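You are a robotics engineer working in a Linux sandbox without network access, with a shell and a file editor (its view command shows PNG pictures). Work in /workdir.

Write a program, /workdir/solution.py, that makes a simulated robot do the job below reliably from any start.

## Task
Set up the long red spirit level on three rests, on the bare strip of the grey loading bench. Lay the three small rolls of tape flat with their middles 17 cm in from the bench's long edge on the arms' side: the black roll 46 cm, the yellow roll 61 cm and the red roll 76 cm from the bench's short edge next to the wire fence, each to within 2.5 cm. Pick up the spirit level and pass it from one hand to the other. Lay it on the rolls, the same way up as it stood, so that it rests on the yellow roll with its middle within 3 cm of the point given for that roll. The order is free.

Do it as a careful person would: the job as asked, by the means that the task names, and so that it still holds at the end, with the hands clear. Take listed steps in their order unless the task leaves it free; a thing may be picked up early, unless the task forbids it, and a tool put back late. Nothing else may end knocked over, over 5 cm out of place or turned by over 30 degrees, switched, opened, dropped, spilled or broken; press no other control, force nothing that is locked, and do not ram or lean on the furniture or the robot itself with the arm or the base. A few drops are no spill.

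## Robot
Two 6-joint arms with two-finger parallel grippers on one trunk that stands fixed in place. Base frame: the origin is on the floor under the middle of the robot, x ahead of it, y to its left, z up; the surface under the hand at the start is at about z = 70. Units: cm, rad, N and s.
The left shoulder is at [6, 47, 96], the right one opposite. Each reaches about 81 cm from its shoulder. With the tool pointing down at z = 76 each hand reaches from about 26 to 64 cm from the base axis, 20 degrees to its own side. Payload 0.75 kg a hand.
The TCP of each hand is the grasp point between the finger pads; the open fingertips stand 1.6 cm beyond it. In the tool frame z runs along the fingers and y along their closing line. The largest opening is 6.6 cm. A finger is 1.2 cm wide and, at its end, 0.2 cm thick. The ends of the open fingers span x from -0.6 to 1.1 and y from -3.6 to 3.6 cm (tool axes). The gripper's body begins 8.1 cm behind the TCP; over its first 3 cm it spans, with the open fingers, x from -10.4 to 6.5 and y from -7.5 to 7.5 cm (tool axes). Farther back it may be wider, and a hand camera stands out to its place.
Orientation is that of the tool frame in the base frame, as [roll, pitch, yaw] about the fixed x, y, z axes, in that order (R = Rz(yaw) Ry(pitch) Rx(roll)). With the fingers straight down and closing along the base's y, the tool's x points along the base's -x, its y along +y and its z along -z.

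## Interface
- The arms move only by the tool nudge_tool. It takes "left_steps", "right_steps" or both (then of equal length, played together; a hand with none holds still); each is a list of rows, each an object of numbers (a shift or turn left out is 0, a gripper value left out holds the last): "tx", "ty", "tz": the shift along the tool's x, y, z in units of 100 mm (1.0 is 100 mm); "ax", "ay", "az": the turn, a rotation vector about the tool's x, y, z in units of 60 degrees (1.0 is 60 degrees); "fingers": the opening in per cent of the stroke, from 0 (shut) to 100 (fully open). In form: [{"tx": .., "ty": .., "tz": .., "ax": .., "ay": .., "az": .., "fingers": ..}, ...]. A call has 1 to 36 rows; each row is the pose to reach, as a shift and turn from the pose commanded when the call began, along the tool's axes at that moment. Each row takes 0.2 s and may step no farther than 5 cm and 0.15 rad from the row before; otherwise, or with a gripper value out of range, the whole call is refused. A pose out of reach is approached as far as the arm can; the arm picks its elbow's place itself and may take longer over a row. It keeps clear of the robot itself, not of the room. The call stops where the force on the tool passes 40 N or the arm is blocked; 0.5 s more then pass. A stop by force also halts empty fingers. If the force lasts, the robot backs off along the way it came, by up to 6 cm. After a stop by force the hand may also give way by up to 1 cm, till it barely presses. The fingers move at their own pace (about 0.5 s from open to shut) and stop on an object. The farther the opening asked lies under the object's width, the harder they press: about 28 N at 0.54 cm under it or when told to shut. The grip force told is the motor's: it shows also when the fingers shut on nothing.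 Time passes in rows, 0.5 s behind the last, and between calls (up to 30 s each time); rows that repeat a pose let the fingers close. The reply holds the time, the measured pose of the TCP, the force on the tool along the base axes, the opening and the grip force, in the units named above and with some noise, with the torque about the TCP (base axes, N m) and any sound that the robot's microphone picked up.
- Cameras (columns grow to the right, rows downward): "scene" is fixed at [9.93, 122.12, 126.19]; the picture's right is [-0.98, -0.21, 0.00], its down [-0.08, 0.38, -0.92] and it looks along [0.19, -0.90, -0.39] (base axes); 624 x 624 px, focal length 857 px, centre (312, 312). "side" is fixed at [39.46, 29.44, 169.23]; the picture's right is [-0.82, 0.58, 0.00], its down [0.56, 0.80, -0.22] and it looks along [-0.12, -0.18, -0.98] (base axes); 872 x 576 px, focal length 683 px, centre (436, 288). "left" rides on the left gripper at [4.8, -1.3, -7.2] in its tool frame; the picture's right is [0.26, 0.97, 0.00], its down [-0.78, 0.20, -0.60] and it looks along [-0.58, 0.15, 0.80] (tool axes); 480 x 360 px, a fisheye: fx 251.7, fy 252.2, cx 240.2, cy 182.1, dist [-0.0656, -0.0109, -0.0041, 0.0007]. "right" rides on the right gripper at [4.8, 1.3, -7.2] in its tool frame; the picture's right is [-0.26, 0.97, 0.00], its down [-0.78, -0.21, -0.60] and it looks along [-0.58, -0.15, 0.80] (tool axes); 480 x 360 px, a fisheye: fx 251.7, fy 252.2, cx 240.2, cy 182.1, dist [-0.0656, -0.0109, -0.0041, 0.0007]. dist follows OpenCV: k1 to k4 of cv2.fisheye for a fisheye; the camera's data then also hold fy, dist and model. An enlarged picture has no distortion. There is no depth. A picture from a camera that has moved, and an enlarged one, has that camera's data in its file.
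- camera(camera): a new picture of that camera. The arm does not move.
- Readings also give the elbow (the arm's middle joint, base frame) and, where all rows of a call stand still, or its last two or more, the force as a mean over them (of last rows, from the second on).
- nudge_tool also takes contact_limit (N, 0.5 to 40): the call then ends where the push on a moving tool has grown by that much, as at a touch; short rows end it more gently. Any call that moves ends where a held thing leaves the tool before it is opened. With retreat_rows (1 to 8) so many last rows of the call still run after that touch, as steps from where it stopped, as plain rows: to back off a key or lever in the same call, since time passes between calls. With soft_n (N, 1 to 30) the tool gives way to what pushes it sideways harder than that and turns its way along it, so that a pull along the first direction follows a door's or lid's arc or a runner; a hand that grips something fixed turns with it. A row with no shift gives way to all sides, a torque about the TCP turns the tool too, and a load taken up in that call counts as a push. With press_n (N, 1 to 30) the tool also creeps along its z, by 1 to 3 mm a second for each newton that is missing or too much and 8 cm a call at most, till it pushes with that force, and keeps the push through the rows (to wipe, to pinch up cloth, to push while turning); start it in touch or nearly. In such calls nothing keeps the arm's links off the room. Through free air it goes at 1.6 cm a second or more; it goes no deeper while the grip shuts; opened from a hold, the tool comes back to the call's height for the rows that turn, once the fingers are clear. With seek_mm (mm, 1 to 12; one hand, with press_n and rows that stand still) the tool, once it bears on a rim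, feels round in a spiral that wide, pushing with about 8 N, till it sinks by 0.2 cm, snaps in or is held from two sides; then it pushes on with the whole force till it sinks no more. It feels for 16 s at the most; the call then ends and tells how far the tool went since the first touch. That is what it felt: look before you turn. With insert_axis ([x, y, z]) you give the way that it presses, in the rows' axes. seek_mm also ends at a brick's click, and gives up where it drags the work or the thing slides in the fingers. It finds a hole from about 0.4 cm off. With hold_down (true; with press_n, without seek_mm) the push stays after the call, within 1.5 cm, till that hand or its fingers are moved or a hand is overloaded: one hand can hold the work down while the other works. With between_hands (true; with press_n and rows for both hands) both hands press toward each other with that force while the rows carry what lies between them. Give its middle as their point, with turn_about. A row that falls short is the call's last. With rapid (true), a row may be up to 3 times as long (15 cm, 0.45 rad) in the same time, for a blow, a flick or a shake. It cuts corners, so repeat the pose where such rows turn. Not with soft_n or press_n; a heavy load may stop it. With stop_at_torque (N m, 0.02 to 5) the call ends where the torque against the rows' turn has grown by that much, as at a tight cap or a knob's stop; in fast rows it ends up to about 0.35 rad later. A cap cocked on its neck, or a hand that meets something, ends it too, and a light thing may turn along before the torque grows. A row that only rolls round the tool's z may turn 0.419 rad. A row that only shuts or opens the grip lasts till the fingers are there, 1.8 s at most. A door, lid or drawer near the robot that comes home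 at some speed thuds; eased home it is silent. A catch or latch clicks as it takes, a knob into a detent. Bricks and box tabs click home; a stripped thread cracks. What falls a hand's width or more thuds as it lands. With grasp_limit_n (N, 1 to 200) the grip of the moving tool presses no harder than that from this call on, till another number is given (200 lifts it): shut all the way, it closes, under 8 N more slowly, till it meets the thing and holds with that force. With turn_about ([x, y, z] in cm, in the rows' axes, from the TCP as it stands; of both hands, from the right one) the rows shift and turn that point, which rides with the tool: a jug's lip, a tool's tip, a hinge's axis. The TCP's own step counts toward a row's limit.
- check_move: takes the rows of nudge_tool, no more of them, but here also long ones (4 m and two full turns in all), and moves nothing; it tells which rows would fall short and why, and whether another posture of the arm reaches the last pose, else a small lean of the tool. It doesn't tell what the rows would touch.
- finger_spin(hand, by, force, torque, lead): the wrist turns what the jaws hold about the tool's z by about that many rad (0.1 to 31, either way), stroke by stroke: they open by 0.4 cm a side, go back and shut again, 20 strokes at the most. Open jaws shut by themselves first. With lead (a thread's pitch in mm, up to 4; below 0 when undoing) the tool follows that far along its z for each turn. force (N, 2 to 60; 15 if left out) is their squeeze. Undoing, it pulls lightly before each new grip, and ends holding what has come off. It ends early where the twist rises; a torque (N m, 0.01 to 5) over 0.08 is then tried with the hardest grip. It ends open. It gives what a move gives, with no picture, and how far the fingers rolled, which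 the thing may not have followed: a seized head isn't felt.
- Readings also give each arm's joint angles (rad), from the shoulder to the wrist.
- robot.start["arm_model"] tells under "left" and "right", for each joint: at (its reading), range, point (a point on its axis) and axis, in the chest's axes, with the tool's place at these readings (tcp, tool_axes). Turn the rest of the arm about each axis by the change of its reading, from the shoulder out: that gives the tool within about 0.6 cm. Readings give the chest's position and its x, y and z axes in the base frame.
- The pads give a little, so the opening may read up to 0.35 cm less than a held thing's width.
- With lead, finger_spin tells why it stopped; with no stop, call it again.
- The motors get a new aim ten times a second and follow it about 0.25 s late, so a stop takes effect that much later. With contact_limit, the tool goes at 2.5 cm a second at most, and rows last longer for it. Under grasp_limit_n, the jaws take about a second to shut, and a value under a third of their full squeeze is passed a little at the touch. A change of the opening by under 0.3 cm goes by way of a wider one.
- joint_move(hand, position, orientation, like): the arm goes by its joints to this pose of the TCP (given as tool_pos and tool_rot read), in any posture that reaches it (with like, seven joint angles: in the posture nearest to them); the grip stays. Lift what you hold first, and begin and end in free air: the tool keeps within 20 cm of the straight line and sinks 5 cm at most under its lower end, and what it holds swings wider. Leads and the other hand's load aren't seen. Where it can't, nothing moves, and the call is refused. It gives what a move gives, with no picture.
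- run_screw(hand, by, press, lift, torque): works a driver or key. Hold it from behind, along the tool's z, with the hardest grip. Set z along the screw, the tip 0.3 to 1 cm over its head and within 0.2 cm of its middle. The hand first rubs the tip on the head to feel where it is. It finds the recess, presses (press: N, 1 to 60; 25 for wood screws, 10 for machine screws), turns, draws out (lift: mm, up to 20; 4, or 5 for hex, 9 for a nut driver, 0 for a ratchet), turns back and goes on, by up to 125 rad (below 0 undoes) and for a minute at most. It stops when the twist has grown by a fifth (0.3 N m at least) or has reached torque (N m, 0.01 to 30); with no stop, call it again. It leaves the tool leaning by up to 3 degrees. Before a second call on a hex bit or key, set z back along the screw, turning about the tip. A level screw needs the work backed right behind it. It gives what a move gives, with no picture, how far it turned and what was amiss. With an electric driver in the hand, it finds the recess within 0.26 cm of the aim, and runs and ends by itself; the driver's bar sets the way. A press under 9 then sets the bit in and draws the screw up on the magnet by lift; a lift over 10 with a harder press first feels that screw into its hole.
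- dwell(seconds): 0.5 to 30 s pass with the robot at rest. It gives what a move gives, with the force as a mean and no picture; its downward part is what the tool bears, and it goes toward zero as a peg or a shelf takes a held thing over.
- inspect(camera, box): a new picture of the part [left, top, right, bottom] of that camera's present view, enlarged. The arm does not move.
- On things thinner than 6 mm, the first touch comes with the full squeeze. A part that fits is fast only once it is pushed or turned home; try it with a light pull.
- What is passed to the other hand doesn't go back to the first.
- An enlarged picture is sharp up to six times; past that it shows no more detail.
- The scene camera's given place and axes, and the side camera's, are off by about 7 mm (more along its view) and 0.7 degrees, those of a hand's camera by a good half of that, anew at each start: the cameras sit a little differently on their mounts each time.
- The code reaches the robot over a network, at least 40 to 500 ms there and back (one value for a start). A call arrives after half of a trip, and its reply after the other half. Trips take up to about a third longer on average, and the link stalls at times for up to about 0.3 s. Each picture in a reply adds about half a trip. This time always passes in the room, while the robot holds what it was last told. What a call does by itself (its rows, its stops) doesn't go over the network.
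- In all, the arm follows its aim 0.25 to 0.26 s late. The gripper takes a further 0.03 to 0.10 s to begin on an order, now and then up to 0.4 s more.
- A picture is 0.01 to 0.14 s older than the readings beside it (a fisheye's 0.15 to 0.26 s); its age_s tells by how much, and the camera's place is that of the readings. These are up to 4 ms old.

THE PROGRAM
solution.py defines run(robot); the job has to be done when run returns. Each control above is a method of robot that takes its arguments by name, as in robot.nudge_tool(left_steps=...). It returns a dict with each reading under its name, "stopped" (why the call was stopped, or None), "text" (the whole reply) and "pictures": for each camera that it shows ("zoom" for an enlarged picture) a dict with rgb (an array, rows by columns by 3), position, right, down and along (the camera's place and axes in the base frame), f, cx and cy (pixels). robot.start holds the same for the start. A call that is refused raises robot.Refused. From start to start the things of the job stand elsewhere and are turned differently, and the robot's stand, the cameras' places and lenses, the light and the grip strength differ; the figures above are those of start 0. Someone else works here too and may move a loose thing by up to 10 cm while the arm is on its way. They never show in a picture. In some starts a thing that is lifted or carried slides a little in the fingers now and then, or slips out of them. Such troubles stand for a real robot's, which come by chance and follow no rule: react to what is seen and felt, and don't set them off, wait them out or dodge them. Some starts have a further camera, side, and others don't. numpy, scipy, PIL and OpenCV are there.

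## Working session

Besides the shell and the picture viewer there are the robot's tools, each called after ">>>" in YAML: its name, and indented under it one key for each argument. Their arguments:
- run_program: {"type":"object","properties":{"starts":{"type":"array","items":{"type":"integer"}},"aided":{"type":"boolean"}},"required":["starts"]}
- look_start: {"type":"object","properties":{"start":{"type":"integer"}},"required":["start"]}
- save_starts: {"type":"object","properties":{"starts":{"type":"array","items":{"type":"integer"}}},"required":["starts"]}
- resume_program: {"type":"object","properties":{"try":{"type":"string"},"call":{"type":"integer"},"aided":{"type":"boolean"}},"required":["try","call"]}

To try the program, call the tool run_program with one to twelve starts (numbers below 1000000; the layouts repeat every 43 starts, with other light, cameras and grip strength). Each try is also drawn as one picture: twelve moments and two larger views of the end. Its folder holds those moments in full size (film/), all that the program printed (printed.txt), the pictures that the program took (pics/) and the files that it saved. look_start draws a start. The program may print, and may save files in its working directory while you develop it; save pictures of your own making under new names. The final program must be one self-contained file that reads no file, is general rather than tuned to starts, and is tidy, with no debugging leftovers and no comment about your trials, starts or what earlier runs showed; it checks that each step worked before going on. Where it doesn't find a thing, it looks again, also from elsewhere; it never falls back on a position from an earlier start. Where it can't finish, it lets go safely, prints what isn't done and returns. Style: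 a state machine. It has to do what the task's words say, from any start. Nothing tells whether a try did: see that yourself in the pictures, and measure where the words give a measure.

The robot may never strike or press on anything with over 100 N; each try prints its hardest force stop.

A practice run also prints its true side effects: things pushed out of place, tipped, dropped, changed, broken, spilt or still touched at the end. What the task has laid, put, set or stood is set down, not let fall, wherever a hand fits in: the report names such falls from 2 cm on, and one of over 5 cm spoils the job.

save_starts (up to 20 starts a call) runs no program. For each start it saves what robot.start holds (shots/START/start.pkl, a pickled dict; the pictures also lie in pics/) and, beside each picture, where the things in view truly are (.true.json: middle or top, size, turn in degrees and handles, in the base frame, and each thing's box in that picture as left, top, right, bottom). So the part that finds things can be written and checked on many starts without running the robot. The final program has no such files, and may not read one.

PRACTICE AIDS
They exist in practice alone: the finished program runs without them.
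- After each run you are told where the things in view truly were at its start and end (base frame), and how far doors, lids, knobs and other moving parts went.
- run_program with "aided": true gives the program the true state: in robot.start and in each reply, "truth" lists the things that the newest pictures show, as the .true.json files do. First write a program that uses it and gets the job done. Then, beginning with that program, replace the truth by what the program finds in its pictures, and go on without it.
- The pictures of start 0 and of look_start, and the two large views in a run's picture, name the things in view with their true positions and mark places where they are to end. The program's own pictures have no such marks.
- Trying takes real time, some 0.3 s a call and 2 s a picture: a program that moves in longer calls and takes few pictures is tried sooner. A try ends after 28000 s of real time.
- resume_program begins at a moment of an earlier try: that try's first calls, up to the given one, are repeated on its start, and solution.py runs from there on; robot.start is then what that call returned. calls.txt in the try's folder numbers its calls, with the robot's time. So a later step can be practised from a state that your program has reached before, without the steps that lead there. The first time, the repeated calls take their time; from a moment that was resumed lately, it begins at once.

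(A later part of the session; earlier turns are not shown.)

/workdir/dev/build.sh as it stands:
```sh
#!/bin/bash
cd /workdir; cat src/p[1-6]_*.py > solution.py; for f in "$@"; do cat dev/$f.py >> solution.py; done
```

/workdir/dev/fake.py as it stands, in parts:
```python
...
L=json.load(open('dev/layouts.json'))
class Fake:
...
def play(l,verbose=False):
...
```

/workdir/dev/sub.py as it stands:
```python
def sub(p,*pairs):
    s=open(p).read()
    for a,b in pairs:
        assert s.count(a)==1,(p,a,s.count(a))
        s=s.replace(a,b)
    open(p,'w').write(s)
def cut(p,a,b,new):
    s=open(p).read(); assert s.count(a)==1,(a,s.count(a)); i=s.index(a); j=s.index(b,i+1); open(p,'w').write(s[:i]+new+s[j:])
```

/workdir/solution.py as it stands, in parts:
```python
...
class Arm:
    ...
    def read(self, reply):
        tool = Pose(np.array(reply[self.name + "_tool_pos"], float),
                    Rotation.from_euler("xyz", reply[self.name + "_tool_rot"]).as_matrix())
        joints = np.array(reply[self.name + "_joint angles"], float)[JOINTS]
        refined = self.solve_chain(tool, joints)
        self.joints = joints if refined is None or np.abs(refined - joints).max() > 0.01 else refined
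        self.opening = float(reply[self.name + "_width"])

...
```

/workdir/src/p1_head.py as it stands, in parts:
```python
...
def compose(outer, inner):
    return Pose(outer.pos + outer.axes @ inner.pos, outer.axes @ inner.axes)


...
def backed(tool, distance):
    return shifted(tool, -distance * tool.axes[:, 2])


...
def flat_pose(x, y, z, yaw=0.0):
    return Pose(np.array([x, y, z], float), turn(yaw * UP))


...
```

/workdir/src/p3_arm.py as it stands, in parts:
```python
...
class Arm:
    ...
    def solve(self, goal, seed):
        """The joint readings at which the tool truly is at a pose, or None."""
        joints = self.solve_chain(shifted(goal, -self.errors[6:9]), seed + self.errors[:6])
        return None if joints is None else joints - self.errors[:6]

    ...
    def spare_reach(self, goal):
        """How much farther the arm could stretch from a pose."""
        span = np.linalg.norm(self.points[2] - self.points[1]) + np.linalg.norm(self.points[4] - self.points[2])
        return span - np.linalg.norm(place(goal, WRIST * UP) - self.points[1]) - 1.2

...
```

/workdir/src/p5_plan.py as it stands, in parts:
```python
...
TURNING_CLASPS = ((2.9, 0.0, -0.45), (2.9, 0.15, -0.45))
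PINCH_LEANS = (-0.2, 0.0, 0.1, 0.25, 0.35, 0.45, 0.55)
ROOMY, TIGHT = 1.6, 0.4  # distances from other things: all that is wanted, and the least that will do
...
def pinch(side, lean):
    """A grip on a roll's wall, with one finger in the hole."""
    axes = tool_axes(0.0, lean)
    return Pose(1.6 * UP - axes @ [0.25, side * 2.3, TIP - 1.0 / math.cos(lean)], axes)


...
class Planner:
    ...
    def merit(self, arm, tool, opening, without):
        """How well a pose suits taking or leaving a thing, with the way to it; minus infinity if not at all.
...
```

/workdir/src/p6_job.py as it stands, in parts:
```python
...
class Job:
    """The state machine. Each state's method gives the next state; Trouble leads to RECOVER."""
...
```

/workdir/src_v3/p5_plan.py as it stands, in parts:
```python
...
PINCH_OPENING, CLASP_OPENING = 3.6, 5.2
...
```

```bash
cd /workdir && cat dev/fake.py dev/fuzz.py dev/fuzz2.py
```

```text
# kinematic stand-in: the planner and the state machine on the saved layouts, with perfect sight
import sys,json,time,pickle; sys.path.insert(0,'dev')
exec(''.join(open(f).read() for f in sorted(__import__('glob').glob('src/p[1-6]_*.py'))))
np.set_printoptions(linewidth=200,suppress=True,precision=1)
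L=json.load(open('dev/layouts.json'))
class Fake:
    class Refused(Exception): pass
    def __init__(s,l):
        s.start=pickle.load(open(f"shots/{l['s']}/start.pkl",'rb')); s.arms={n:Arm(s.start,n) for n in('left','right')}
        s.cmd={n:a.chain(a.command)[0] for n,a in s.arms.items()}; s.w={n:6.6 for n in s.arms}; s.t=0; s.calls=0; s.pics=0
        s.th={c:flat_pose(*r,70) for c,r in zip(ROLLS,l['rolls'])}; s.th[LEVEL]=flat_pose(*l['level'],math.radians(l['yaw'])) if not l.get('tip') else tipped(flat_pose(*l['level'][:2],l['level'][2]-1.5,math.radians(l['yaw'])),l['tip']); s.held={}; s.min5=9; s.maxq=0; s.short=0
    def reply(s):
        r={'stopped':None}
        for n,a in s.arms.items():
            t=a.tool; r[n+'_tool_pos']=t.pos; r[n+'_tool_rot']=Rotation.from_matrix(t.axes).as_euler('xyz'); r[n+'_joint angles']=np.insert(a.joints,2,0); r[n+'_width']=s.w[n]
        return r
    def nudge_tool(s,**k):
        s.calls+=1
        for key,rows in k.items():
            n=key[:-6]; a=s.arms[n]; o=s.cmd[n]; last=o; assert len(rows)<=36
            for r in rows:
                p=compose(o,Pose(10*np.array([r['tx'],r['ty'],r['tz']]),turn(np.radians(60)*np.array([r['ax'],r['ay'],r['az']]))))
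                assert np.linalg.norm(p.pos-last.pos)<5 and np.linalg.norm(turn_of(p.axes@last.axes.T))<0.15
                last=p; q=a.solve_chain(p,a.joints)
                if q is None: s.short+=1; continue
                s.maxq=max(s.maxq,np.abs(q-a.joints).max()); a.joints=q-np.clip(q-a.joints,*a.leads(a.joints,n in s.held and s.held[n][0]==LEVEL and s.th[LEVEL].pos[2]>72.7)); s.min5=min(s.min5,q[4])
                if n in s.held:
                    th=s.held[n][0]; o2=compose(a.tool,s.held[n][1]); floor=70 if th!=LEVEL else (71.1 if tip_of(o2) else 72.6)+1.9*any(abs(within(o2,s.th[c].pos)[1])<2.5 and abs(within(o2,s.th[c].pos)[0])<22 for c in ROLLS)*(s.th[th].pos[2]>73.5)
                    if o2.pos[2]<floor-0.02:
                        q2=a.solve_chain(shifted(a.tool,(floor-o2.pos[2])*UP),a.joints); a.joints=a.joints if q2 is None else q2
                    s.th[th]=compose(a.tool,s.held[n][1])
                if 'fingers' in r:
                    w=r['fingers']*0.066
                    if w==0 and n not in s.held:
                        th=min(s.th,key=lambda t:np.linalg.norm(np.maximum(np.abs(within(s.th[t],a.tool.pos))-(LEVEL_HALF if t==LEVEL else 2),0))); s.held[n]=(th,compose(inverse(a.tool),s.th[th]))
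                        s.w[n]=1.5 if th!=LEVEL else 2*LEVEL_HALF[np.abs(s.held[n][1].axes[1]).argmax()]
                    elif w>0: s.held.pop(n,None); s.w[n]=w
            s.cmd[n]=last
        s.t+=0.2*len(rows)+0.8
        return s.reply()
def play(l,verbose=False):
    f=Fake(l); job=Job(f); sc=job.scene; out=[]
    if l.get('giver'): job.giver=getattr(job.body,l['giver']); job.passed=l.get('passed',False)
    def see(arm=None):
        f.pics+=1; f.t+=1.5
        sc.bench=flat_pose(l['xc']-14.5,l['yc']-61,70); sc.slack=1.5; sc.marks=[f.th[c].pos[:2] for c in ROLLS]; sc.mark_of={c:i for i,c in enumerate(ROLLS)}
        p=f.th[LEVEL]; sc.level=tipped(flat_pose(*p.pos,yaw_of(p)),tip_of(p))
        if l['cloth']: sc.cloth=np.all(np.abs(CLOTH_GRID[:,:2]-l['cloth'][:2])<9.3,axis=1)
    job.body.picture=lambda c:None; globals()['vial_size']=lambda v:1000; sc.shoot=see; sc.look=see; sc.calibrate=lambda s:None; sc.pose_in=lambda s,t:sc.pose(t); sc.follow_level=lambda a,g:f.th[LEVEL]; job.bench_known=lambda:True
    pick=job.pick
    def p2():
        m=job.move; t=compose(m.start,m.grip); g=compose(m.goal,m.grip); H=lambda p:round(math.degrees(math.atan2(-p.axes[0,1],p.axes[1,1])))
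        out.append(f"{m.thing[0]}{m.arm.name[0].upper()} l{math.acos(-t.axes[2,2]):.2f} {H(t)}>{H(g)} m{job.planner.pick_merit(m):.1f}"+('' if apart(m.goal.pos,sc.goal(m.thing).pos)<0.1 else f' to{within(sc.bench,m.goal.pos)}')+(f' off{m.grip.pos[0]:.1f} roll{math.degrees(math.atan2(m.goal.axes[2,1],m.goal.axes[2,2])):.0f}' if m.thing==LEVEL else '')+f' sp{m.arm.spare_reach(t):.0f}/{m.arm.spare_reach(g):.0f}')
        return pick()
    job.pick=p2
    lay=job.lay
    def l2():
        m=job.move
        if m.thing==LEVEL: t=compose(m.goal,m.grip); out.append(f"lay l{math.acos(-t.axes[2,2]):.2f} off{m.grip.pos[0]:.1f} shift{within(sc.goal(LEVEL),m.goal.pos)[0]:.1f} sp{m.arm.spare_reach(compose(m.start,m.grip)):.1f}/{m.arm.spare_reach(t):.1f}")
        return lay()
    job.lay=l2
    route=job.planner.route
    def r2(arm,goal,points,lifts,without=()):
        w=route(arm,goal,points,lifts,without)
        if without and w[len(w)//2].pos[2]>lifts[0]+1: out.append('lift%.1f'%(w[0].pos[2]-arm.tool.pos[2]))
        return w
    job.planner.route=r2
    t0=time.process_time(); globals()['print']=lambda *a:out.append(' '.join(map(str,a)).replace('Done: the level rests on the three rolls.','OK')); job.run(); del globals()['print']
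    print(l['s'],' | '.join(out),f't{f.t:.0f} c{f.calls} p{f.pics} cpu{time.process_time()-t0:.1f} q5 {f.min5:.2f} dq {f.maxq:.2f} short {f.short}',flush=True)
if __name__=='__main__':
    for s in (map(int,sys.argv[1:]) if sys.argv[1:] else range(43)): play(L[s])
# random displacements of one thing by up to 10 cm, on the saved layouts
import sys,copy
src=open('dev/fake.py').read().split("if __name__")[0]; exec(src)
seed=int(sys.argv[1]); rng=np.random.default_rng(seed)
for k in range(int(sys.argv[2])):
    l=copy.deepcopy(L[rng.integers(43)]); edge=l['xc']-14.5
    for _ in range(1000):
        m=copy.deepcopy(l); i=rng.integers(4); a=rng.uniform(0,6.283); d=rng.uniform(3,10); sh=d*np.array([math.cos(a),math.sin(a)])
        if i<3: m['rolls'][i]=(np.array(m['rolls'][i])+sh).tolist()
        else: m['level'][:2]=(np.array(m['level'][:2])+sh).tolist(); m['yaw']+=rng.uniform(-15,15)
        lv=flat_pose(*m['level'],math.radians(m['yaw'])); R=np.array(m['rolls'])
        ok=all(edge+2<r[0]<edge+26 for r in R) and all(apart(R[a],R[b])>7 for a,b in((0,1),(0,2),(1,2)))
        ok&=all(outside(*(np.abs(within(lv,[[*r,72]]))-LEVEL_HALF).T)>3.6 for r in R) and edge+0.8<m['level'][0] and place(lv,LEVEL_CORNERS)[:,0].max()<edge+29
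        if l['cloth']: ok&=all(np.abs(r-l['cloth'][:2]).max()>10 or np.allclose(r,o) for r,o in zip(R,l['rolls']))
        if ok: break
    m['tag']=f"{'byrL'[i]}{sh}"; sys.stdout.write(f"{m['tag']} edge{edge} yc{m['yc']} R{R.ravel()} L{np.array(m['level'][:2])} {m['yaw']:.0f} :: "); play(m)
# the level after a slip: lying or standing, near or on the rolls
import sys,copy
src=open('dev/fake.py').read().split("if __name__")[0]; exec(src)
seed=int(sys.argv[1]); rng=np.random.default_rng(seed)
for k in range(int(sys.argv[2])):
    l=copy.deepcopy(L[rng.integers(43)]); edge=l['xc']-14.5; yc=l['yc']
    l['rolls']=[[edge+17,yc+d] for d in(-15,0,15)]
    l['giver']=str(rng.choice(['left','right'])); side=1 if l['giver']=='left' else -1
    l['tip']=float(rng.choice([0,1,1,-1]))*math.pi/2; l['passed']=bool(l['tip']==0 and rng.random()<0.5)
    on=rng.random()<0.3 or (l['passed'] and rng.random()<0.7)
    inset=rng.uniform(15,19) if on else rng.uniform(3 if rng.random()<0.5 else 10.3,11.3 if l['tip'] else 12.6); y=rng.uniform(-3,3)+yc*rng.random() if on or l['passed'] else side*rng.uniform(-5,12)
    l['level']=[edge+inset,y,72.6+1.9*on]; l['yaw']=90+rng.uniform(-2,2)
    sys.stdout.write(f"edge{edge:.0f} yc{yc:.0f} {l['giver'][0]}{'P' if l['passed'] else ''} tip{l['tip']:.1f} in{inset:.1f} y{y:.1f} :: "); play(l)
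```

```bash
cd /workdir && mkdir -p src_v4 && cp src/* src_v4/ && (time python3 dev/fake.py > my/fake.txt 2>&1 &  time python3 dev/fuzz.py 11 50 > my/fuzz.txt 2>&1; wait); grep -c OK my/fake.txt my/fuzz.txt; grep -v OK my/fake.txt my/fuzz.txt | cut -c1-400; cut -c1-260 my/fake.txt | head -14
```

```text
my/fake.txt:43
my/fuzz.txt:48
my/fuzz.txt:y[ 6.8 -4.8] edge35.0 yc5.0 R[ 47.6 -17.6  58.4   3.2  50.7  36.6] L[36.7 -8.1] 90 :: 6 rL l0.10 -13>-30 m6.0 sp15/8 | bR l0.25 35>50 m6.0 sp13/5 | No hand can make the next move. | Not done: the yellow roll is not in its place; the level is not in its place; the level has not been passed t93 c32 p16 cpu1.6 q5 0.51 dq 0.15 short 0
my/fuzz.txt:y[4.7 5.6] edge35.0 yc0.0 R[ 49.6 -22.7  58.4  -0.4  46.5  13. ] L[39.1  4.6] 90 :: 26 bR l0.10 29>46 m6.0 sp11/5 | rL l0.10 -40>-23 m6.0 sp8/5 | No hand can make the next move. | Not done: the yellow roll is not in its place; the level is not in its place; the level has not been passed t93 c32 p16 cpu1.4 q5 0.54 dq 0.18 short 0
0 rL l0.00 -10>-22 m6.0 sp29/9 | bR l0.10 35>31 m6.0 sp9/6 | yL l0.35 -34>-57 m5.8 sp5/7 | lR l0.48 -90>-90 m6.0 to[17.  56.   7.1] off-3.7 roll0 sp13/6 | lay l0.48 off3.7 shift0.0 sp6.1/9.1 | OK t187 c71 p22 cpu7.8 q5 0.37 dq 0.17 short 0
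1 rL l0.10 -21>-42 m6.0 sp27/13 | bR l0.10 47>42 m6.0 sp14/13 | yR l0.25 67>64 m5.9 sp7/5 | lL l0.48 90>90 m6.0 off3.7 roll0 sp15/10 | lay l0.48 off-3.7 shift0.0 sp9.8/9.8 | OK t181 c70 p22 cpu8.5 q5 0.33 dq 0.19 short 0
2 rL l0.10 -32>-23 m6.0 sp12/5 | bR l0.10 16>46 m6.0 sp8/5 | yR l0.45 58>57 m5.9 sp7/2 | lR l0.48 -90>-90 m6.0 off-3.7 roll0 sp16/2 | lay l0.57 off4.5 shift0.0 sp3.5/3.4 | OK t182 c69 p22 cpu6.7 q5 0.46 dq 0.21 short 0
3 rL l0.10 -28>-33 m6.0 sp19/12 | bR l0.10 29>54 m6.0 sp22/6 | yL l0.25 -52>-34 m5.9 sp7/6 | lL l0.48 90>90 m6.0 to[17.  56.   7.1] off3.7 roll0 sp30/6 | lay l0.48 off-3.7 shift0.0 sp6.1/2.7 | OK t191 c70 p22 cpu7.5 q5 0.41 dq 0.22 short 0
4 bR l0.10 51>54 m5.9 sp7/6 | yL l0.25 -41>-34 m5.8 sp5/6 | rL l0.10 -6>-33 m5.2 sp15/12 | lR l0.48 -90>-90 m6.0 to[17.  56.   7.1] off-3.7 roll0 sp18/6 | lay l0.48 off3.7 shift0.0 sp6.1/9.0 | OK t183 c70 p22 cpu7.5 q5 0.42 dq 0.17 short 0
5 rL l0.10 -23>-23 m6.0 sp16/5 | bR l0.10 29>46 m6.0 sp13/5 | yR l0.45 71>34 m6.0 sp8/2 | lR l0.48 -90>-90 m6.0 off-3.7 roll0 sp20/2 | lay l0.57 off4.5 shift0.0 sp3.5/3.5 | OK t183 c69 p22 cpu6.7 q5 0.46 dq 0.21 short 0
6 rL l0.10 -13>-30 m6.0 sp15/8 | bR l0.25 35>50 m6.0 sp13/5 | yL l0.35 -29>-31 m5.9 sp6/4 | lR l0.48 -90>-90 m6.0 to[15.5 56.   7.1] off-3.7 roll0 sp19/3 | lay l0.48 off3.7 shift0.0 sp3.3/4.9 | OK t188 c71 p22 cpu6.5 q5 0.45 dq 0.16 short 0
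7 rL l0.10 -20>-46 m6.0 sp23/5 | yR l0.45 37>57 m6.0 sp9/2 | bR l0.25 38>35 m5.9 sp6/8 | lL l0.48 90>90 m6.0 off3.7 roll0 sp14/2 | lay l0.57 off-4.5 shift0.0 sp3.5/3.4 | OK t186 c70 p22 cpu6.1 q5 0.40 dq 0.21 short 0
8 bR l0.25 32>42 m6.0 sp13/16 | yR l0.25 48>64 m5.9 sp7/5 | rL l0.35 -28>-30 m6.0 sp16/17 | lR l0.48 -90>-90 m6.0 off-3.7 roll0 sp21/10 | lay l0.48 off3.7 shift0.0 sp9.8/9.7 | OK t181 c70 p22 cpu7.1 q5 0.30 dq 0.17 short 0
9 rL l0.10 -37>-31 m6.0 sp12/6 | yR l0.25 28>57 m6.0 sp14/6 | bR l0.00 25>56 m6.0 sp29/9 | lL l0.48 90>90 m6.0 to[17.  66.   7.1] off3.7 roll0 sp13/6 | lay l0.48 off-3.7 shift0.0 sp6.1/9.0 | OK t185 c70 p22 cpu5.9 q5 0.39 dq 0.19 short 0
10 rL l0.10 -35>-23 m6.0 sp16/5 | yR l0.45 38>57 m6.0 sp11/2 | bR l0.10 35>23 m6.0 sp16/5 | lL l0.48 90>90 m6.0 off3.7 roll0 sp16/2 | lay l0.57 off-4.5 shift0.0 sp3.5/3.4 | OK t186 c70 p22 cpu6.3 q5 0.35 dq 0.21 short 0
11 rL l0.10 -31>-38 m6.0 sp25/9 | bR l0.10 27>38 m6.0 sp13/9 | yL l0.35 -34>-37 m5.9 sp6/4 | lR l0.48 -90>-90 m6.0 off-3.7 roll0 sp20/6 | lay l0.48 off3.7 shift0.0 sp6.1/6.0 | OK t186 c71 p22 cpu6.7 q5 0.36 dq 0.17 short 0
12 rL l0.25 -26>-27 m6.0 sp9/5 | yR l0.35 48>31 m6.0 sp13/4 | bR l0.10 12>30 m6.0 sp20/8 | lL l0.48 90>90 m5.9 to[15.5 66.   7.1] off3.7 roll0 sp6/3 | lay l0.48 off-3.7 shift0.0 sp3.3/4.9 | OK t187 c70 p22 cpu5.4 q5 0.42 dq 0.19 short 0
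13 rL l0.10 -31>-33 m6.0 sp18/12 | bR l0.10 23>54 m6.0 sp12/6 | yL l0.45 -36>-46 m5.1 sp2/9 | lR l0.48 -90>-90 m6.0 to[17.  56.   7.1] off-3.7 roll0 sp9/6 | lay l0.48 off3.7 shift0.0 sp6.1/9.0 | OK t187 c71 p22 cpu7.3 q5 0.40 dq 0.19 short 0
real	4m17.359s
user	4m3.700s
sys	0m0.177s

real	4m33.478s
user	8m23.761s
sys	0m0.397s
```

```bash
cd /workdir && python3 - <<'E'
exec(open('dev/sub.py').read())
sub('src/p5_plan.py',("PINCH_LEANS = (-0.2, 0.0, 0.1, 0.25, 0.35, 0.45, 0.55)","PINCH_LEANS = (-0.2, 0.0, 0.1, 0.25, 0.35, 0.45, 0.55, 0.65, 0.75)"))
E
cat > my/t1.py <<'E'
import sys,copy
src=open('dev/fake.py').read().split("if __name__")[0]; exec(src)
for s,p in((6,[58.4,3.2]),(26,[58.4,-0.4]),(26,[60,0]),(2,[48.2,-2.7])):
    l=copy.deepcopy(L[s]); l['rolls'][1]=p; play(l)
E
python3 my/t1.py | cut -c1-330; dev/build.sh rec trace; python3 -c "import ast;ast.parse(open('solution.py').read())"
```

```text
6 rL l0.10 -13>-30 m6.0 sp15/8 | bR l0.25 35>50 m6.0 sp13/5 | yL l0.65 -28>-19 m5.4 sp3/8 | lR l0.48 -90>-90 m6.0 to[15.5 56.   7.1] off-3.7 roll0 sp19/3 | lay l0.48 off3.7 shift0.0 sp3.3/4.9 | OK t189 c71 p22 cpu3.7 q5 0.35 dq 0.16 short 0
26 bR l0.10 29>46 m6.0 sp11/5 | rL l0.10 -40>-23 m6.0 sp8/5 | No hand can make the next move. | Not done: the yellow roll is not in its place; the level is not in its place; the level has not been passed t93 c32 p16 cpu4.1 q5 0.54 dq 0.18 short 0
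26 bR l0.10 29>46 m6.0 sp11/5 | rL l0.10 -40>-23 m6.0 sp8/5 | No hand can make the next move. | Not done: the yellow roll is not in its place; the level is not in its place; the level has not been passed t93 c32 p16 cpu2.9 q5 0.54 dq 0.18 short 0
2 rL l0.10 -32>-23 m6.0 sp12/5 | bR l0.10 16>46 m6.0 sp8/5 | yR l0.45 58>57 m5.9 sp7/2 | lR l0.48 -90>-90 m6.0 off-3.7 roll0 sp16/2 | lay l0.57 off4.5 shift0.0 sp3.5/3.4 | OK t182 c69 p22 cpu5.1 q5 0.46 dq 0.21 short 0
```

```bash
cd /workdir && cat > my/t2.py <<'E'
import sys,copy
src=open('dev/fake.py').read().split("if __name__")[0]; exec(src)
l=L[26]; f=Fake(l); job=Job(f); sc=job.scene; sc.bench=flat_pose(35,-61,70); arm=job.body.right
for lean in (0.55,0.65,0.75,0.85):
  for side in (-1,1):
    spot=np.array([58.4,-0.4,70]); outward=math.atan2(*(spot-arm.points[1])[1::-1]); out=[]
    for swing in np.arange(-0.8,0.9,0.2):
        t=compose(flat_pose(*spot,outward+swing),pinch(side,lean)); q=arm.solve(t,arm.zero)
        out.append('%.1f/%.2f/%.1f'%(arm.spare_reach(t),q[4] if q is not None else -9,job.planner.merit(arm,t,PINCH_OPENING,())))
    print(lean,side,' '.join(out))
E
python3 my/t2.py
```

```text
0.55 -1 -6.1/-9.00/-inf -4.3/-9.00/-inf -2.7/-9.00/-inf -1.5/-9.00/-inf -0.7/-9.00/-inf -0.4/-9.00/-inf -0.6/-9.00/-inf -1.3/-9.00/-inf -2.5/-9.00/-inf
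0.55 1 -2.5/-9.00/-inf -1.3/-9.00/-inf -0.6/-9.00/-inf -0.4/-9.00/-inf -0.7/-9.00/-inf -1.5/-9.00/-inf -2.7/-9.00/-inf -4.3/-9.00/-inf -6.1/-9.00/-inf
0.65 -1 -5.3/-9.00/-inf -3.2/-9.00/-inf -1.4/-9.00/-inf -0.1/-9.00/-inf 0.8/-9.00/4.4 1.0/-9.00/4.6 0.7/-9.00/4.4 -0.2/-9.00/-inf -1.6/-9.00/-inf
0.65 1 -1.6/-9.00/-inf -0.2/-9.00/-inf 0.7/-9.00/4.4 1.0/-9.00/4.6 0.8/-9.00/4.4 -0.1/-9.00/-inf -1.4/-9.00/-inf -3.2/-9.00/-inf -5.3/-9.00/-inf
0.75 -1 -4.6/-9.00/-inf -2.3/-9.00/-inf -0.3/-9.00/-inf 1.2/-9.00/4.7 2.0/0.33/5.2 2.3/0.35/5.3 1.8/-9.00/5.1 0.7/-9.00/4.4 -0.9/-9.00/-inf
0.75 1 -0.9/-9.00/-inf 0.7/-9.00/4.4 1.8/-9.00/5.1 2.3/0.35/5.3 2.0/0.33/5.2 1.2/-9.00/3.0 -0.3/-9.00/-inf -2.3/-9.00/-inf -4.6/-9.00/-inf
0.85 -1 -4.2/-9.00/-inf -1.6/-9.00/-inf 0.5/-9.00/4.2 2.1/-9.00/5.2 3.1/0.15/5.5 3.3/0.22/5.6 2.7/0.41/5.4 1.5/-9.00/4.9 -0.4/-9.00/-inf
0.85 1 -0.4/-9.00/-inf 1.5/-9.00/4.9 2.7/0.41/5.4 3.3/0.22/5.6 3.1/0.15/5.5 2.1/-9.00/4.3 0.5/-9.00/-inf -1.6/-9.00/-inf -4.2/-9.00/-inf
```

```bash
cd /workdir && cat >> my/t2.py <<'E'
print(arm.limits.round(2).tolist(), arm.zero)
np.set_printoptions(precision=2)
for lean,swing in((0.75,0.2),(0.75,0.0),(0.85,0.4),(0.85,0.2)):
    t=compose(flat_pose(*spot,outward+swing),pinch(-1,lean)); print(lean,swing,arm.solve(t,arm.zero),arm.solve(backed(t,8),arm.zero),arm.spare_reach(backed(t,8)))
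E
python3 my/t2.py | tail -5
```

```text
[[-3.05, 3.05], [-1.82, 1.22], [0.03, 3.11], [-3.05, 3.05], [-1.83, 2.2], [-3.05, 3.05]] [0.6 0.2 1.4 0.  1.5 0.6]
0.75 0.2 [ 0.72  1.21  0.87  0.42  0.35 -0.55] [ 0.7   0.89  1.33  0.69  0.25 -0.84] 8.255479863190171
0.75 0.0 [ 0.77  1.22  0.85 -0.09  0.33  0.11] [ 0.77  0.89  1.32 -0.17  0.19  0.19] 8.150032544708207
0.85 0.4 [ 0.66  1.21  0.92  1.02  0.41 -1.31] [ 0.61  0.91  1.36  1.34  0.39 -1.69] 8.759718135703562
0.85 0.2 [ 0.71  1.19  0.97  0.83  0.22 -0.96] [ 0.69  0.88  1.42  1.57  0.18 -1.73] 9.875265551172486
```

```bash
cd /workdir && python3 - <<'E'
exec(open('dev/sub.py').read())
sub('src/p5_plan.py',("0.45, 0.55, 0.65, 0.75)","0.45, 0.55, 0.65)"))
E
dev/build.sh rec trace
```

```text
(no output)
```

>>> run_program:
  starts: [25,12,7,220,221,241,243,215]
  aided: true

```text
start 25: the program ran to its end; ended at 268 s after 156 calls; force stops 0; side effects: none; picture: runs/015_start25/film.png
truly, at the start (base frame, cm): insulating tape middle [59.5, 26.5, 70.9], turned 19.0 degrees; loading bench bare strip top [49.5, 5.0, 70.0], turned 90.0 degrees; insulating tape middle [50.5, -15.1, 70.9], turned 25.0 degrees; insulating tape middle [54.0, -5.6, 70.9], turned 76.0 degrees; spirit level middle [38.5, 15.0, 72.6], turned 90.0 degrees; battery cell middle [78.2, 23.7, 84.7], turned 90.0 degrees; battery cell middle [78.2, 11.3, 84.7], turned 90.0 degrees
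truly, at the end (base frame, cm): insulating tape middle [52.8, 19.5, 70.9], turned 18.0 degrees; loading bench bare strip top [49.5, 5.0, 70.0], turned 90.0 degrees; insulating tape middle [52.6, -9.5, 70.9], turned 41.0 degrees; insulating tape middle [52.3, 4.6, 70.9], turned 72.0 degrees; spirit level middle [52.0, 3.7, 74.5], turned 91.0 degrees; microfibre cloth middle [49.8, 51.8, 70.3], its own corners [[40.5, 61.6, 70.3], [39.9, 43.0, 70.3], [58.5, 42.3, 70.3], [59.1, 60.9, 70.3]], 100% lying open
Done: the level rests on the three rolls.

start 12: the program ran to its end; ended at 328 s after 186 calls; force stops 5, the hardest at 40 N; side effects: none; picture: runs/015_start12/film.png
truly, at the start (base frame, cm): insulating tape middle [55.5, 23.0, 70.9], turned 12.0 degrees; loading bench bare strip top [49.5, -5.0, 70.0], turned 90.0 degrees; insulating tape middle [46.0, -38.3, 70.9], turned -130.0 degrees; insulating tape middle [47.9, -16.0, 70.9], turned 15.0 degrees; spirit level middle [40.1, -7.0, 72.6], turned 90.0 degrees
truly, at the end (base frame, cm): insulating tape middle [52.3, 9.7, 70.9], turned 17.0 degrees; loading bench bare strip top [49.5, -5.0, 70.0], turned 90.0 degrees; insulating tape middle [52.3, -19.8, 70.9], turned -106.0 degrees; insulating tape middle [52.3, -4.9, 70.9], turned -16.0 degrees; spirit level middle [52.2, -4.5, 74.5], turned 90.0 degrees; microfibre cloth middle [49.8, 41.8, 70.3], its own corners [[40.5, 51.6, 70.3], [39.9, 33.0, 70.3], [58.5, 32.4, 70.3], [59.1, 50.9, 70.3]], 100% lying open
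CARRY: the level has slid down in the left hand
CARRY: stopped in row 3 (right hand): the force on the tool passed its limit at 40 N (the readings are from after the stop); the commanded pose is now the measured one
Done: the level rests on the three rolls.

start 7: the program ran to its end; ended at 269 s after 129 calls; force stops 0; side effects: none; picture: runs/015_start7/film.png
truly, at the start (base frame, cm): insulating tape middle [41.3, 33.8, 70.9], turned 118.0 degrees; loading bench bare strip top [49.5, 0.0, 70.0], turned 90.0 degrees; insulating tape middle [57.8, -20.9, 70.9], turned 75.0 degrees; insulating tape middle [52.5, -11.5, 70.9], turned 150.0 degrees; spirit level middle [38.1, 2.5, 72.6], turned 90.0 degrees; microfibre cloth middle [49.8, 46.8, 70.3], its own corners [[40.5, 56.6, 70.3], [39.9, 38.0, 70.3], [58.5, 37.4, 70.3], [59.1, 55.9, 70.3]], 100% lying open; battery cell middle [78.2, 18.8, 84.7], turned 90.0 degrees; battery cell middle [78.2, 6.3, 84.7], turned 90.0 degrees; battery cell middle [78.3, 31.2, 84.7], turned 90.0 degrees
truly, at the end (base frame, cm): insulating tape middle [52.3, 14.6, 70.9], turned 88.0 degrees; loading bench bare strip top [49.5, 0.0, 70.0], turned 90.0 degrees; insulating tape middle [52.3, -14.5, 70.9], turned 76.0 degrees; insulating tape middle [52.1, 0.2, 70.9], turned 170.0 degrees; spirit level middle [52.6, 0.6, 74.5], turned 90.0 degrees; microfibre cloth middle [49.8, 46.8, 70.3], its own corners [[40.5, 56.6, 70.3], [39.9, 38.0, 70.3], [58.5, 37.4, 70.3], [59.1, 55.9, 70.3]], 100% lying open
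Done: the level rests on the three rolls.

start 220: the program ran to its end; ended at 228 s after 135 calls; force stops 0; side effects: none; picture: runs/015_start220/film.png
truly, at the start (base frame, cm): insulating tape middle [47.2, 29.3, 70.9], turned -137.0 degrees; loading bench bare strip top [49.5, 0.0, 70.0], turned 90.0 degrees; insulating tape middle [47.6, -23.8, 70.9], turned -60.0 degrees; insulating tape middle [44.3, -3.8, 70.9], turned -87.0 degrees; spirit level middle [37.5, -10.2, 72.6], turned 90.0 degrees; microfibre cloth middle [49.8, 46.8, 70.3], its own corners [[40.5, 56.6, 70.3], [39.9, 38.0, 70.3], [58.5, 37.3, 70.3], [59.1, 55.9, 70.3]], 100% lying open; battery cell middle [78.2, 18.7, 84.7], turned 90.0 degrees; battery cell middle [78.2, 6.3, 84.7], turned 90.0 degrees; battery cell middle [78.3, -18.6, 84.7], turned 90.0 degrees; battery cell middle [78.3, -6.2, 84.7], turned 90.0 degrees; battery cell middle [78.3, 31.2, 84.7], turned 90.0 degrees; battery cell middle [78.3, -31.2, 84.7], turned 90.0 degrees
truly, at the end (base frame, cm): insulating tape middle [52.3, 14.6, 70.9], turned -136.0 degrees; loading bench bare strip top [49.5, 0.0, 70.0], turned 90.0 degrees; insulating tape middle [52.2, -14.7, 70.9], turned -41.0 degrees; insulating tape middle [52.5, -0.5, 70.9], turned -82.0 degrees; spirit level middle [52.5, -0.5, 74.5], turned 90.0 degrees; microfibre cloth middle [49.8, 46.8, 70.3], its own corners [[40.5, 56.6, 70.3], [39.9, 38.0, 70.3], [58.5, 37.3, 70.3], [59.1, 55.9, 70.3]], 100% lying open
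Done: the level rests on the three rolls.

start 221: the program ran to its end; ended at 217 s after 125 calls; force stops 0; side effects: none; picture: runs/015_start221/film.png
truly, at the start (base frame, cm): insulating tape middle [50.7, 36.6, 70.9], turned -120.0 degrees; loading bench bare strip top [49.5, 5.0, 70.0], turned 90.0 degrees; insulating tape middle [47.6, -17.6, 70.9], turned -140.0 degrees; insulating tape middle [51.6, 8.0, 70.9], turned -25.0 degrees; spirit level middle [36.7, -8.1, 72.6], turned 90.0 degrees; battery cell middle [78.3, -13.6, 84.7], turned 90.0 degrees; battery cell middle [78.3, -1.2, 84.7], turned 90.0 degrees; battery cell middle [78.3, -26.2, 84.7], turned 90.0 degrees; microfibre cloth middle [49.8, 51.8, 70.3], its own corners [[40.5, 61.6, 70.3], [39.9, 43.0, 70.3], [58.5, 42.3, 70.3], [59.1, 60.9, 70.3]], 100% lying open
truly, at the end (base frame, cm): insulating tape middle [52.5, 19.9, 70.9], turned -140.0 degrees; loading bench bare strip top [49.5, 5.0, 70.0], turned 90.0 degrees; insulating tape middle [52.3, -9.7, 70.9], turned -115.0 degrees; insulating tape middle [52.2, 4.9, 70.9], turned -24.0 degrees; spirit level middle [52.6, 4.8, 74.5], turned 90.0 degrees; microfibre cloth middle [49.8, 51.8, 70.3], its own corners [[40.5, 61.6, 70.3], [39.9, 43.0, 70.3], [58.5, 42.3, 70.3], [59.1, 60.9, 70.3]], 100% lying open
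Done: the level rests on the three rolls.

start 241: the program ran to its end; ended at 230 s after 125 calls; force stops 0; side effects: none; picture: runs/015_start241/film.png
truly, at the start (base frame, cm): insulating tape middle [46.5, 13.0, 70.9], turned -56.0 degrees; loading bench bare strip top [49.5, 0.0, 70.0], turned 90.0 degrees; insulating tape middle [49.6, -22.7, 70.9], turned 135.0 degrees; insulating tape middle [53.7, -6.0, 70.9], turned 21.0 degrees; spirit level middle [39.1, 4.6, 72.6], turned 90.0 degrees; battery cell middle [78.2, 18.8, 84.7], turned 90.0 degrees; battery cell middle [78.2, 6.3, 84.7], turned 90.0 degrees; microfibre cloth middle [49.8, 46.8, 70.3], its own corners [[40.5, 56.6, 70.3], [39.9, 38.0, 70.3], [58.5, 37.4, 70.3], [59.1, 55.9, 70.3]], 100% lying open; battery cell middle [78.3, 31.2, 84.7], turned 90.0 degrees; battery cell middle [78.3, -6.2, 84.7], turned 90.0 degrees
truly, at the end (base frame, cm): insulating tape middle [52.3, 14.6, 70.9], turned -36.0 degrees; loading bench bare strip top [49.5, 0.0, 70.0], turned 90.0 degrees; insulating tape middle [52.2, -14.8, 70.9], turned 152.0 degrees; insulating tape middle [52.2, 0.2, 70.9], turned 24.0 degrees; spirit level middle [52.5, 0.3, 74.5], turned 91.0 degrees; microfibre cloth middle [49.8, 46.8, 70.3], its own corners [[40.5, 56.6, 70.3], [39.9, 38.0, 70.3], [58.5, 37.4, 70.3], [59.1, 55.9, 70.3]], 100% lying open
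Done: the level rests on the three rolls.

start 243: the program ran to its end; ended at 214 s after 126 calls; force stops 0; side effects: none; picture: runs/015_start243/film.png
truly, at the start (base frame, cm): insulating tape middle [50.9, 16.8, 70.9], turned -161.0 degrees; loading bench bare strip top [49.5, -5.0, 70.0], turned 90.0 degrees; insulating tape middle [44.4, -37.7, 70.9], turned -25.0 degrees; insulating tape middle [46.0, -25.8, 70.9], turned -143.0 degrees; spirit level middle [37.1, -2.3, 72.6], turned 90.0 degrees; battery cell middle [78.3, -23.6, 84.7], turned 90.0 degrees; battery cell middle [78.3, -36.2, 84.7], turned 90.0 degrees; battery cell middle [78.3, -11.2, 84.7], turned 90.0 degrees; microfibre cloth middle [49.8, 41.8, 70.3], its own corners [[40.5, 51.6, 70.3], [39.9, 33.0, 70.3], [58.5, 32.3, 70.3], [59.1, 50.9, 70.3]], 100% lying open
truly, at the end (base frame, cm): insulating tape middle [52.2, 9.6, 70.9], turned -153.0 degrees; loading bench bare strip top [49.5, -5.0, 70.0], turned 90.0 degrees; insulating tape middle [52.3, -19.9, 70.9], turned 4.0 degrees; insulating tape middle [52.2, -4.9, 70.9], turned -167.0 degrees; spirit level middle [52.7, -5.0, 74.5], turned 91.0 degrees; microfibre cloth middle [49.8, 41.8, 70.3], its own corners [[40.5, 51.6, 70.3], [39.9, 33.0, 70.3], [58.5, 32.3, 70.3], [59.1, 50.9, 70.3]], 100% lying open
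Done: the level rests on the three rolls.

start 215: the program ran to its end; ended at 226 s after 131 calls; force stops 0; side effects: none; picture: runs/015_start215/film.png
truly, at the start (base frame, cm): insulating tape middle [35.0, 41.7, 70.9], turned -38.0 degrees; loading bench bare strip top [44.5, 5.0, 70.0], turned 90.0 degrees; insulating tape middle [49.1, -17.2, 70.9], turned -33.0 degrees; insulating tape middle [48.7, 3.3, 70.9], turned -11.0 degrees; spirit level middle [39.6, -2.3, 72.6], turned 90.0 degrees; battery cell middle [73.3, -13.6, 84.7], turned 90.0 degrees; battery cell middle [73.3, -1.2, 84.7], turned 90.0 degrees; battery cell middle [73.3, -26.2, 84.7], turned 90.0 degrees; battery cell middle [73.2, 23.7, 84.7], turned 90.0 degrees; battery cell middle [73.2, 11.3, 84.7], turned 90.0 degrees; battery cell middle [73.3, -38.6, 84.7], turned 90.0 degrees; battery cell middle [73.3, 36.2, 84.7], turned 90.0 degrees
truly, at the end (base frame, cm): insulating tape middle [47.2, 20.3, 70.9], turned -51.0 degrees; loading bench bare strip top [44.5, 5.0, 70.0], turned 90.0 degrees; insulating tape middle [47.4, -9.6, 70.9], turned -40.0 degrees; insulating tape middle [47.5, 4.9, 70.9], turned -17.0 degrees; spirit level middle [47.5, 5.1, 74.5], turned 90.0 degrees; microfibre cloth middle [44.7, 51.7, 70.3], its own corners [[35.5, 61.5, 70.3], [34.9, 43.0, 70.3], [53.5, 42.3, 70.3], [54.1, 60.8, 70.3]], 100% lying open; battery cell middle [73.3, -38.6, 84.7], turned 90.0 degrees
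Done: the level rests on the three rolls.
```

```bash
cd /workdir; sed -n '/CHOOSE -> PICK level/,$p' runs/015_start12/notes.txt | sed 's/T\[[^]]*\]//g' | cut -c1-230
```

```text
[79] t141 CHOOSE -> PICK level left lean0.57 h90>90 from[40.  -7.3 72.6] to[51.8 -0.2 77.1] merit5.9 
[83]    look left y[52.  -5.2 70. ] l[39.7 -7.2 72.6] yaw89.7 tip0.0 [0] |    L[40.1,-7.0,72.6] y90.0 t0
[84]    settle [ 0.07 -0.1   0.05] lead [ 0.09 -0.31  0.23] F [-10.7, 12.8, 5.6] spare10.2
[85]    settle [ 0.1  -0.03  0.09] lead [ 0.05 -0.39  0.19] F [-10.3, 12.5, 5.8] spare9.2
[87]    look left y[52.  -5.2 70. ] l[39.7 -7.2 72.6] yaw89.9 tip0.0 [0] |    L[40.1,-7.0,72.6] y90.0 t0
[88]    settle [ 0.08 -0.    0.1 ] lead [ 0.05 -0.42  0.19] F [-9.9, 12.7, 6.8] spare7.7
[89] t163 PICK -> CARRY w2.15 F33.3 held[39.9 -7.4 72.7]    L[40.2,-7.0,72.6] y90.0 t0
[92]    settle [-0.05  0.02 -0.19] lead [ 0.49 -0.83  3.77] F [7.9, -9.1, -14.9] spare7.7
[94] carry TROUBLE the level has slid down in the left hand
[96]    settle [-0.01  0.08  0.01] lead [ 0.66 -0.55  1.02] F [-11.8, 14.1, 4.0] spare7.5
[103]    look left y[52.  -5.1 70. ] l[40.2 -7.3 72.7] yaw89.3 tip0.0 [0] |    L[40.6,-7.2,72.6] y89.0 t0
[103] t181 RECOVER -> CHOOSE     L[40.6,-7.2,72.6] y89.0 t0
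[103] t181 CHOOSE -> PICK level left lean0.57 h89>90 from[40.2 -7.3 72.7] to[51.7 -0.2 77.1] merit5.9 
[106]    look left y[52.  -5.2 70. ] l[40.3 -7.3 72.7] yaw89.3 tip0.0 [0] |    L[40.6,-7.2,72.6] y89.0 t0
[107]    settle [ 0.07 -0.05  0.2 ] lead [ 0.09 -0.35  0.08] F [-10.2, 12.1, 6.0] spare9.7
[108]    settle [0.05 0.02 0.12] lead [ 0.1  -0.43  0.17] F [-10.6, 12.2, 5.9] spare8.7
[110]    look left y[52.  -5.2 70. ] l[40.2 -7.4 72.6] yaw89.3 tip0.0 [0] |    L[40.6,-7.2,72.6] y89.0 t0
[111]    settle [-0.08  0.11 -0.06] lead [ 0.23 -0.46  0.32] F [-11.8, 14.0, 7.2] spare7.1
[112] t196 PICK -> CARRY w2.16 F33.1 held[40.2 -7.4 72.6]    L[40.6,-7.2,72.6] y89.0 t0
[115]    settle [-0.11  0.18 -0.21] lead [ 0.58 -0.97  3.81] F [6.9, -8.3, -14.2] spare7.3
[118]    settle [0.03 0.02 0.04] lead [ 0.52 -0.16  0.99] F [-22.8, 15.0, 0.8] spare3.6
[118] t205 CARRY -> PASS w2.16 F33.5 held[51.7 -0.2 77.1]    L[52.0,0.0,77.2] y89.0 t0
[121]    follow right [51.82 -0.28 77.28] shift [-0.07 -0.02  0.13] turn [-0.07  0.05 -0.46] |    L[52.1,0.1,77.2] y89.0 t0
[122]    settle [-0.04  0.11 -0.22] lead [0.2  0.27 0.55] F [-17.1, -12.7, 5.0] spare3.4
[124]    settle [ 0.12  0.08 -0.05] lead [0.37 0.01 0.41] F [-24.4, -16.1, 4.9] spare2.7
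[131] t231 HAND_OVER -> CARRY w2.17 F33.3 held[52.1 -0.1 77.5]    L[52.4,0.2,77.4] y89.0 t1
[132] STOPPED stopped in row 6 (right hand): the force on the tool passed its limit at 40 N (the readings are from after the stop); the commanded pose is now the measured one
[133] STOPPED stopped in row 3 (right hand): the force on the tool passed its limit at 40 N (the readings are from after the stop); the commanded pose is now the measured one
[134] STOPPED stopped in row 3 (right hand): the force on the tool passed its limit at 40 N (the readings are from after the stop); the commanded pose is now the measured one
[134] carry TROUBLE stopped in row 3 (right hand): the force on the tool passed its limit at 40 N (the readings are from after the stop); the commanded pose is now the measured one
[135]    settle [0.12 0.14 0.31] lead [0.83 0.77 3.91] F [-1.7, -2.1, -13.1] spare2.9
[139]    settle [-0.11 -0.08 -0.09] lead [0.24 0.16 1.25] F [8.9, 6.7, -4.4] spare2.4
[146]    look right b[ 51.8 -20.1  70. ] y[51.9 -5.2 70. ] l[52.2  0.4 74.5] yaw89.3 tip0.0 [0] |    L[52.5,0.7,74.5] y90.0 t0
[146] t258 RECOVER -> CHOOSE     L[52.5,0.7,74.5] y90.0 t0
[146] t258 CHOOSE -> PICK level right lean0.57 h-91>-90 from[52.2  0.4 74.5] to[51.7 -5.1 74.5] merit5.6 
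[149]    look right b[ 51.8 -20.1  70. ] y[51.9 -5.2 70. ] l[52.3  0.3 74.5] yaw89.5 tip0.0 [0] |    L[52.5,0.7,74.5] y90.0 t0
[151]    settle [0.04 0.1  0.24] lead [-0.06 -0.4  -0.64] F [3.8, 1.4, 4.1] spare5.4
[154]    settle [-0.04 -0.05 -0.15] lead [-0.12  0.1   0.74] F [11.0, 7.1, -1.7] spare4.7
[156]    look right b[ 51.9 -20.1  70. ] y[52.  -5.2 70. ] l[52.3  0.3 74.5] yaw89.4 tip0.0 [0] |    L[52.5,0.7,74.5] y90.0 t0
[158]    settle [ 0.04 -0.03 -0.06] lead [ 0.27 -0.03 -0.03] F [-22.1, -14.2, 5.7] spare3.5
[159] t277 PICK -> CARRY w2.16 F32.9 held[52.4  0.4 74.5]    L[52.5,0.7,74.5] y90.0 t0
[163] STOPPED stopped in row 5 (right hand): the force on the tool passed its limit at 40 N (the readings are from after the stop); the commanded pose is now the measured one
[163]    settle [-0.2  -0.31 -1.18] lead [0.29 0.21 0.94] F [-0.9, -0.8, -2.4] spare2.8
[166] STOPPED stopped in row 3 (right hand): the force on the tool passed its limit at 40 N (the readings are from after the stop); the commanded pose is now the measured one
[167] t291 CARRY -> LAY w2.16 F32.9 held[51.9 -5.1 77.3]    L[52.1,-4.9,76.9] y90.0 t2
[168]    settle [0.02 0.14 0.01] lead [0.34 0.28 0.78] F [-18.4, -11.8, 2.4] spare6.9
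[175]    look right b[ 51.8 -20.1  70. ] y[51.9 -5.2 70. ] l[51.9 -4.8 74.5] yaw90.0 tip0.0 [0] |    L[52.2,-4.5,74.5] y90.0 t0
[175] t302 LAY -> CHOOSE     L[52.2,-4.5,74.5] y90.0 t0
[175] t302 CHOOSE -> CHECK  
[175] t302 CHECK -> CHOOSE     L[52.2,-4.5,74.5] y90.0 t0
[175] t302 CHOOSE -> FIND  
[178]    look right y[52.  -5.1 70. ] l[52.  -4.9 74.5] yaw89.8 tip0.0 [0] |    L[52.2,-4.5,74.5] y90.0 t0
[178] t310 FIND -> CHOOSE     L[52.2,-4.5,74.5] y90.0 t0
[178] t310 CHOOSE -> FIND  
[181]    look right b[ 51.9 -20.   70. ] l[51.8 -4.8 74.5] yaw90.3 tip0.0 [0] |    L[52.2,-4.5,74.5] y90.0 t0
[181] t315 FIND -> CHOOSE     L[52.2,-4.5,74.5] y90.0 t0
[181] t315 CHOOSE -> FIND  
[185]    look left r[52.1  9.5 70. ] l[51.9 -2.5 74.5] yaw89.9 tip0.0 [0] |    L[52.2,-4.5,74.5] y90.0 t0
[185] t324 FIND -> CHOOSE     L[52.2,-4.5,74.5] y90.0 t0
[185] t324 CHOOSE -> FINISH  
[186] t328 FINISH -> END bench[ 34.48 -66.04  70.  ] -0.24 edges[24, 2] b[ 51.9 -20.   70. ] y[52.  -5.1 70. ] r[52.1  9.5 70. ] l[51.8 -4.8 74.5] left[-0.4  0.   0.4  1.7 -0.4  0.8] right[-1.2 -0.2  0.2  2.5  1.2  0.3]    L[52.2,
```

```bash
cd /workdir && for r in 25 7 220 215; do echo == $r; grep -E "CHOOSE ->|TROUBLE|STOPPED|TEXT|FIND" runs/015_start$r/notes.txt | sed 's/T\[[^]]*\]//g' | cut -c1-170; done
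```

```text
== 25
[30] t33 CHOOSE -> PICK red left lean0.25 h-32>-30 from[60.1 26.8 70. ] to[52.5 20.2 70. ] merit5.9 
[50] t77 CHOOSE -> PICK yellow right lean0.65 h52>50 from[54.6 -5.4 70. ] to[49.6  5.1 70. ] merit5.8 
[67] t108 CHOOSE -> PICK black right lean0.25 h35>50 from[ 51.1 -15.   70. ] to[52.5 -9.9 70. ] merit6.0 
[83] t133 CHOOSE -> PICK yellow left lean0.35 h-32>-31 from[49.9  5.1 70. ] to[52.5  5.1 70. ] merit5.9 
[100] t162 CHOOSE -> PICK level left lean0.48 h90>90 from[39.1 15.2 72.6] to[51.  -0.  77.1] merit6.0 
[139] t233 CHOOSE -> CHECK  
[139] t233 CHOOSE -> FIND  
[142] t240 FIND -> CHOOSE     L[52.0,3.7,74.5] y91.0 t0
[142] t240 CHOOSE -> FIND  
[148] t249 FIND -> CHOOSE     L[52.0,3.7,74.5] y91.0 t0
[148] t249 CHOOSE -> FIND  
[155] t263 FIND -> CHOOSE     L[52.0,3.7,74.5] y91.0 t0
[155] t263 CHOOSE -> FINISH  
== 7
[30] t44 CHOOSE -> PICK red left lean0.10 h-21>-47 from[41.5 33.7 70. ] to[52.1 14.6 70. ] merit6.0 
[49] t96 CHOOSE -> PICK yellow right lean0.45 h37>57 from[ 52.4 -12.   70. ] to[52.  -0.3 70. ] merit6.0 
[66] t132 CHOOSE -> PICK black right lean0.25 h38>35 from[ 57.7 -21.3  70. ] to[ 52.  -15.3  70. ] merit5.9 
[84] t165 CHOOSE -> PICK level left lean0.48 h90>90 from[38.3  2.1 72.6] to[50.6 -0.3 77.1] merit6.0 
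[121] t245 CHOOSE -> CHECK  
[121] t245 CHOOSE -> FIND  
[124] t254 FIND -> CHOOSE     L[52.6,0.6,74.5] y90.0 t0
[124] t254 CHOOSE -> FIND  
[128] t264 FIND -> CHOOSE     L[52.6,0.6,74.5] y90.0 t0
[128] t264 CHOOSE -> FINISH  
== 220
[30] t31 CHOOSE -> PICK red left lean0.10 h-23>-23 from[47.5 29.5 70. ] to[52.4 15.1 70. ] merit6.0 
[46] t71 CHOOSE -> PICK black right lean0.10 h29>46 from[ 48.1 -23.9  70. ] to[ 52.4 -14.9  70. ] merit6.0 
[63] t100 CHOOSE -> PICK yellow right lean0.45 h71>34 from[44.8 -3.8 70. ] to[52.4  0.1 70. ] merit6.0 
[67] t106 CHOOSE -> PICK yellow left lean0.45 h-46>-34 from[47.7  4.4 70. ] to[52.4  0.1 70. ] merit6.0 
[87] t138 CHOOSE -> PICK level right lean0.48 h-90>-90 from[ 38.1 -10.4  72.6] to[50.9  0.  77.1] merit6.0 
[127] t208 CHOOSE -> CHECK  
[127] t208 CHOOSE -> FIND  
[130] t215 FIND -> CHOOSE     L[52.5,-0.5,74.5] y90.0 t0
[130] t215 CHOOSE -> FIND  
[134] t224 FIND -> CHOOSE     L[52.5,-0.5,74.5] y90.0 t0
[134] t224 CHOOSE -> FINISH  
== 215
[30] t32 CHOOSE -> PICK red left lean0.00 h-10>-21 from[36.1 41.8 70. ] to[48.1 20.1 70. ] merit6.0 
[47] t74 CHOOSE -> PICK black right lean0.10 h34>30 from[ 50.  -17.2  70. ] to[48.  -9.9 70. ] merit6.0 
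[64] t105 CHOOSE -> PICK yellow left lean0.35 h-45>-56 from[49.7  3.4 70. ] to[48.1  5.2 70. ] merit5.7 
[82] t135 CHOOSE -> PICK level right lean0.48 h-90>-90 from[40.9 -2.1 72.6] to[48.1 -0.1 77.1] merit6.0 
[120] t200 CHOOSE -> CHECK  
[120] t200 CHOOSE -> FIND  
[123] t207 FIND -> CHOOSE     L[47.5,5.1,74.5] y90.0 t0
[123] t207 CHOOSE -> FIND  
[130] t220 FIND -> CHOOSE     L[47.5,5.1,74.5] y90.0 t0
[130] t220 CHOOSE -> FINISH  
```

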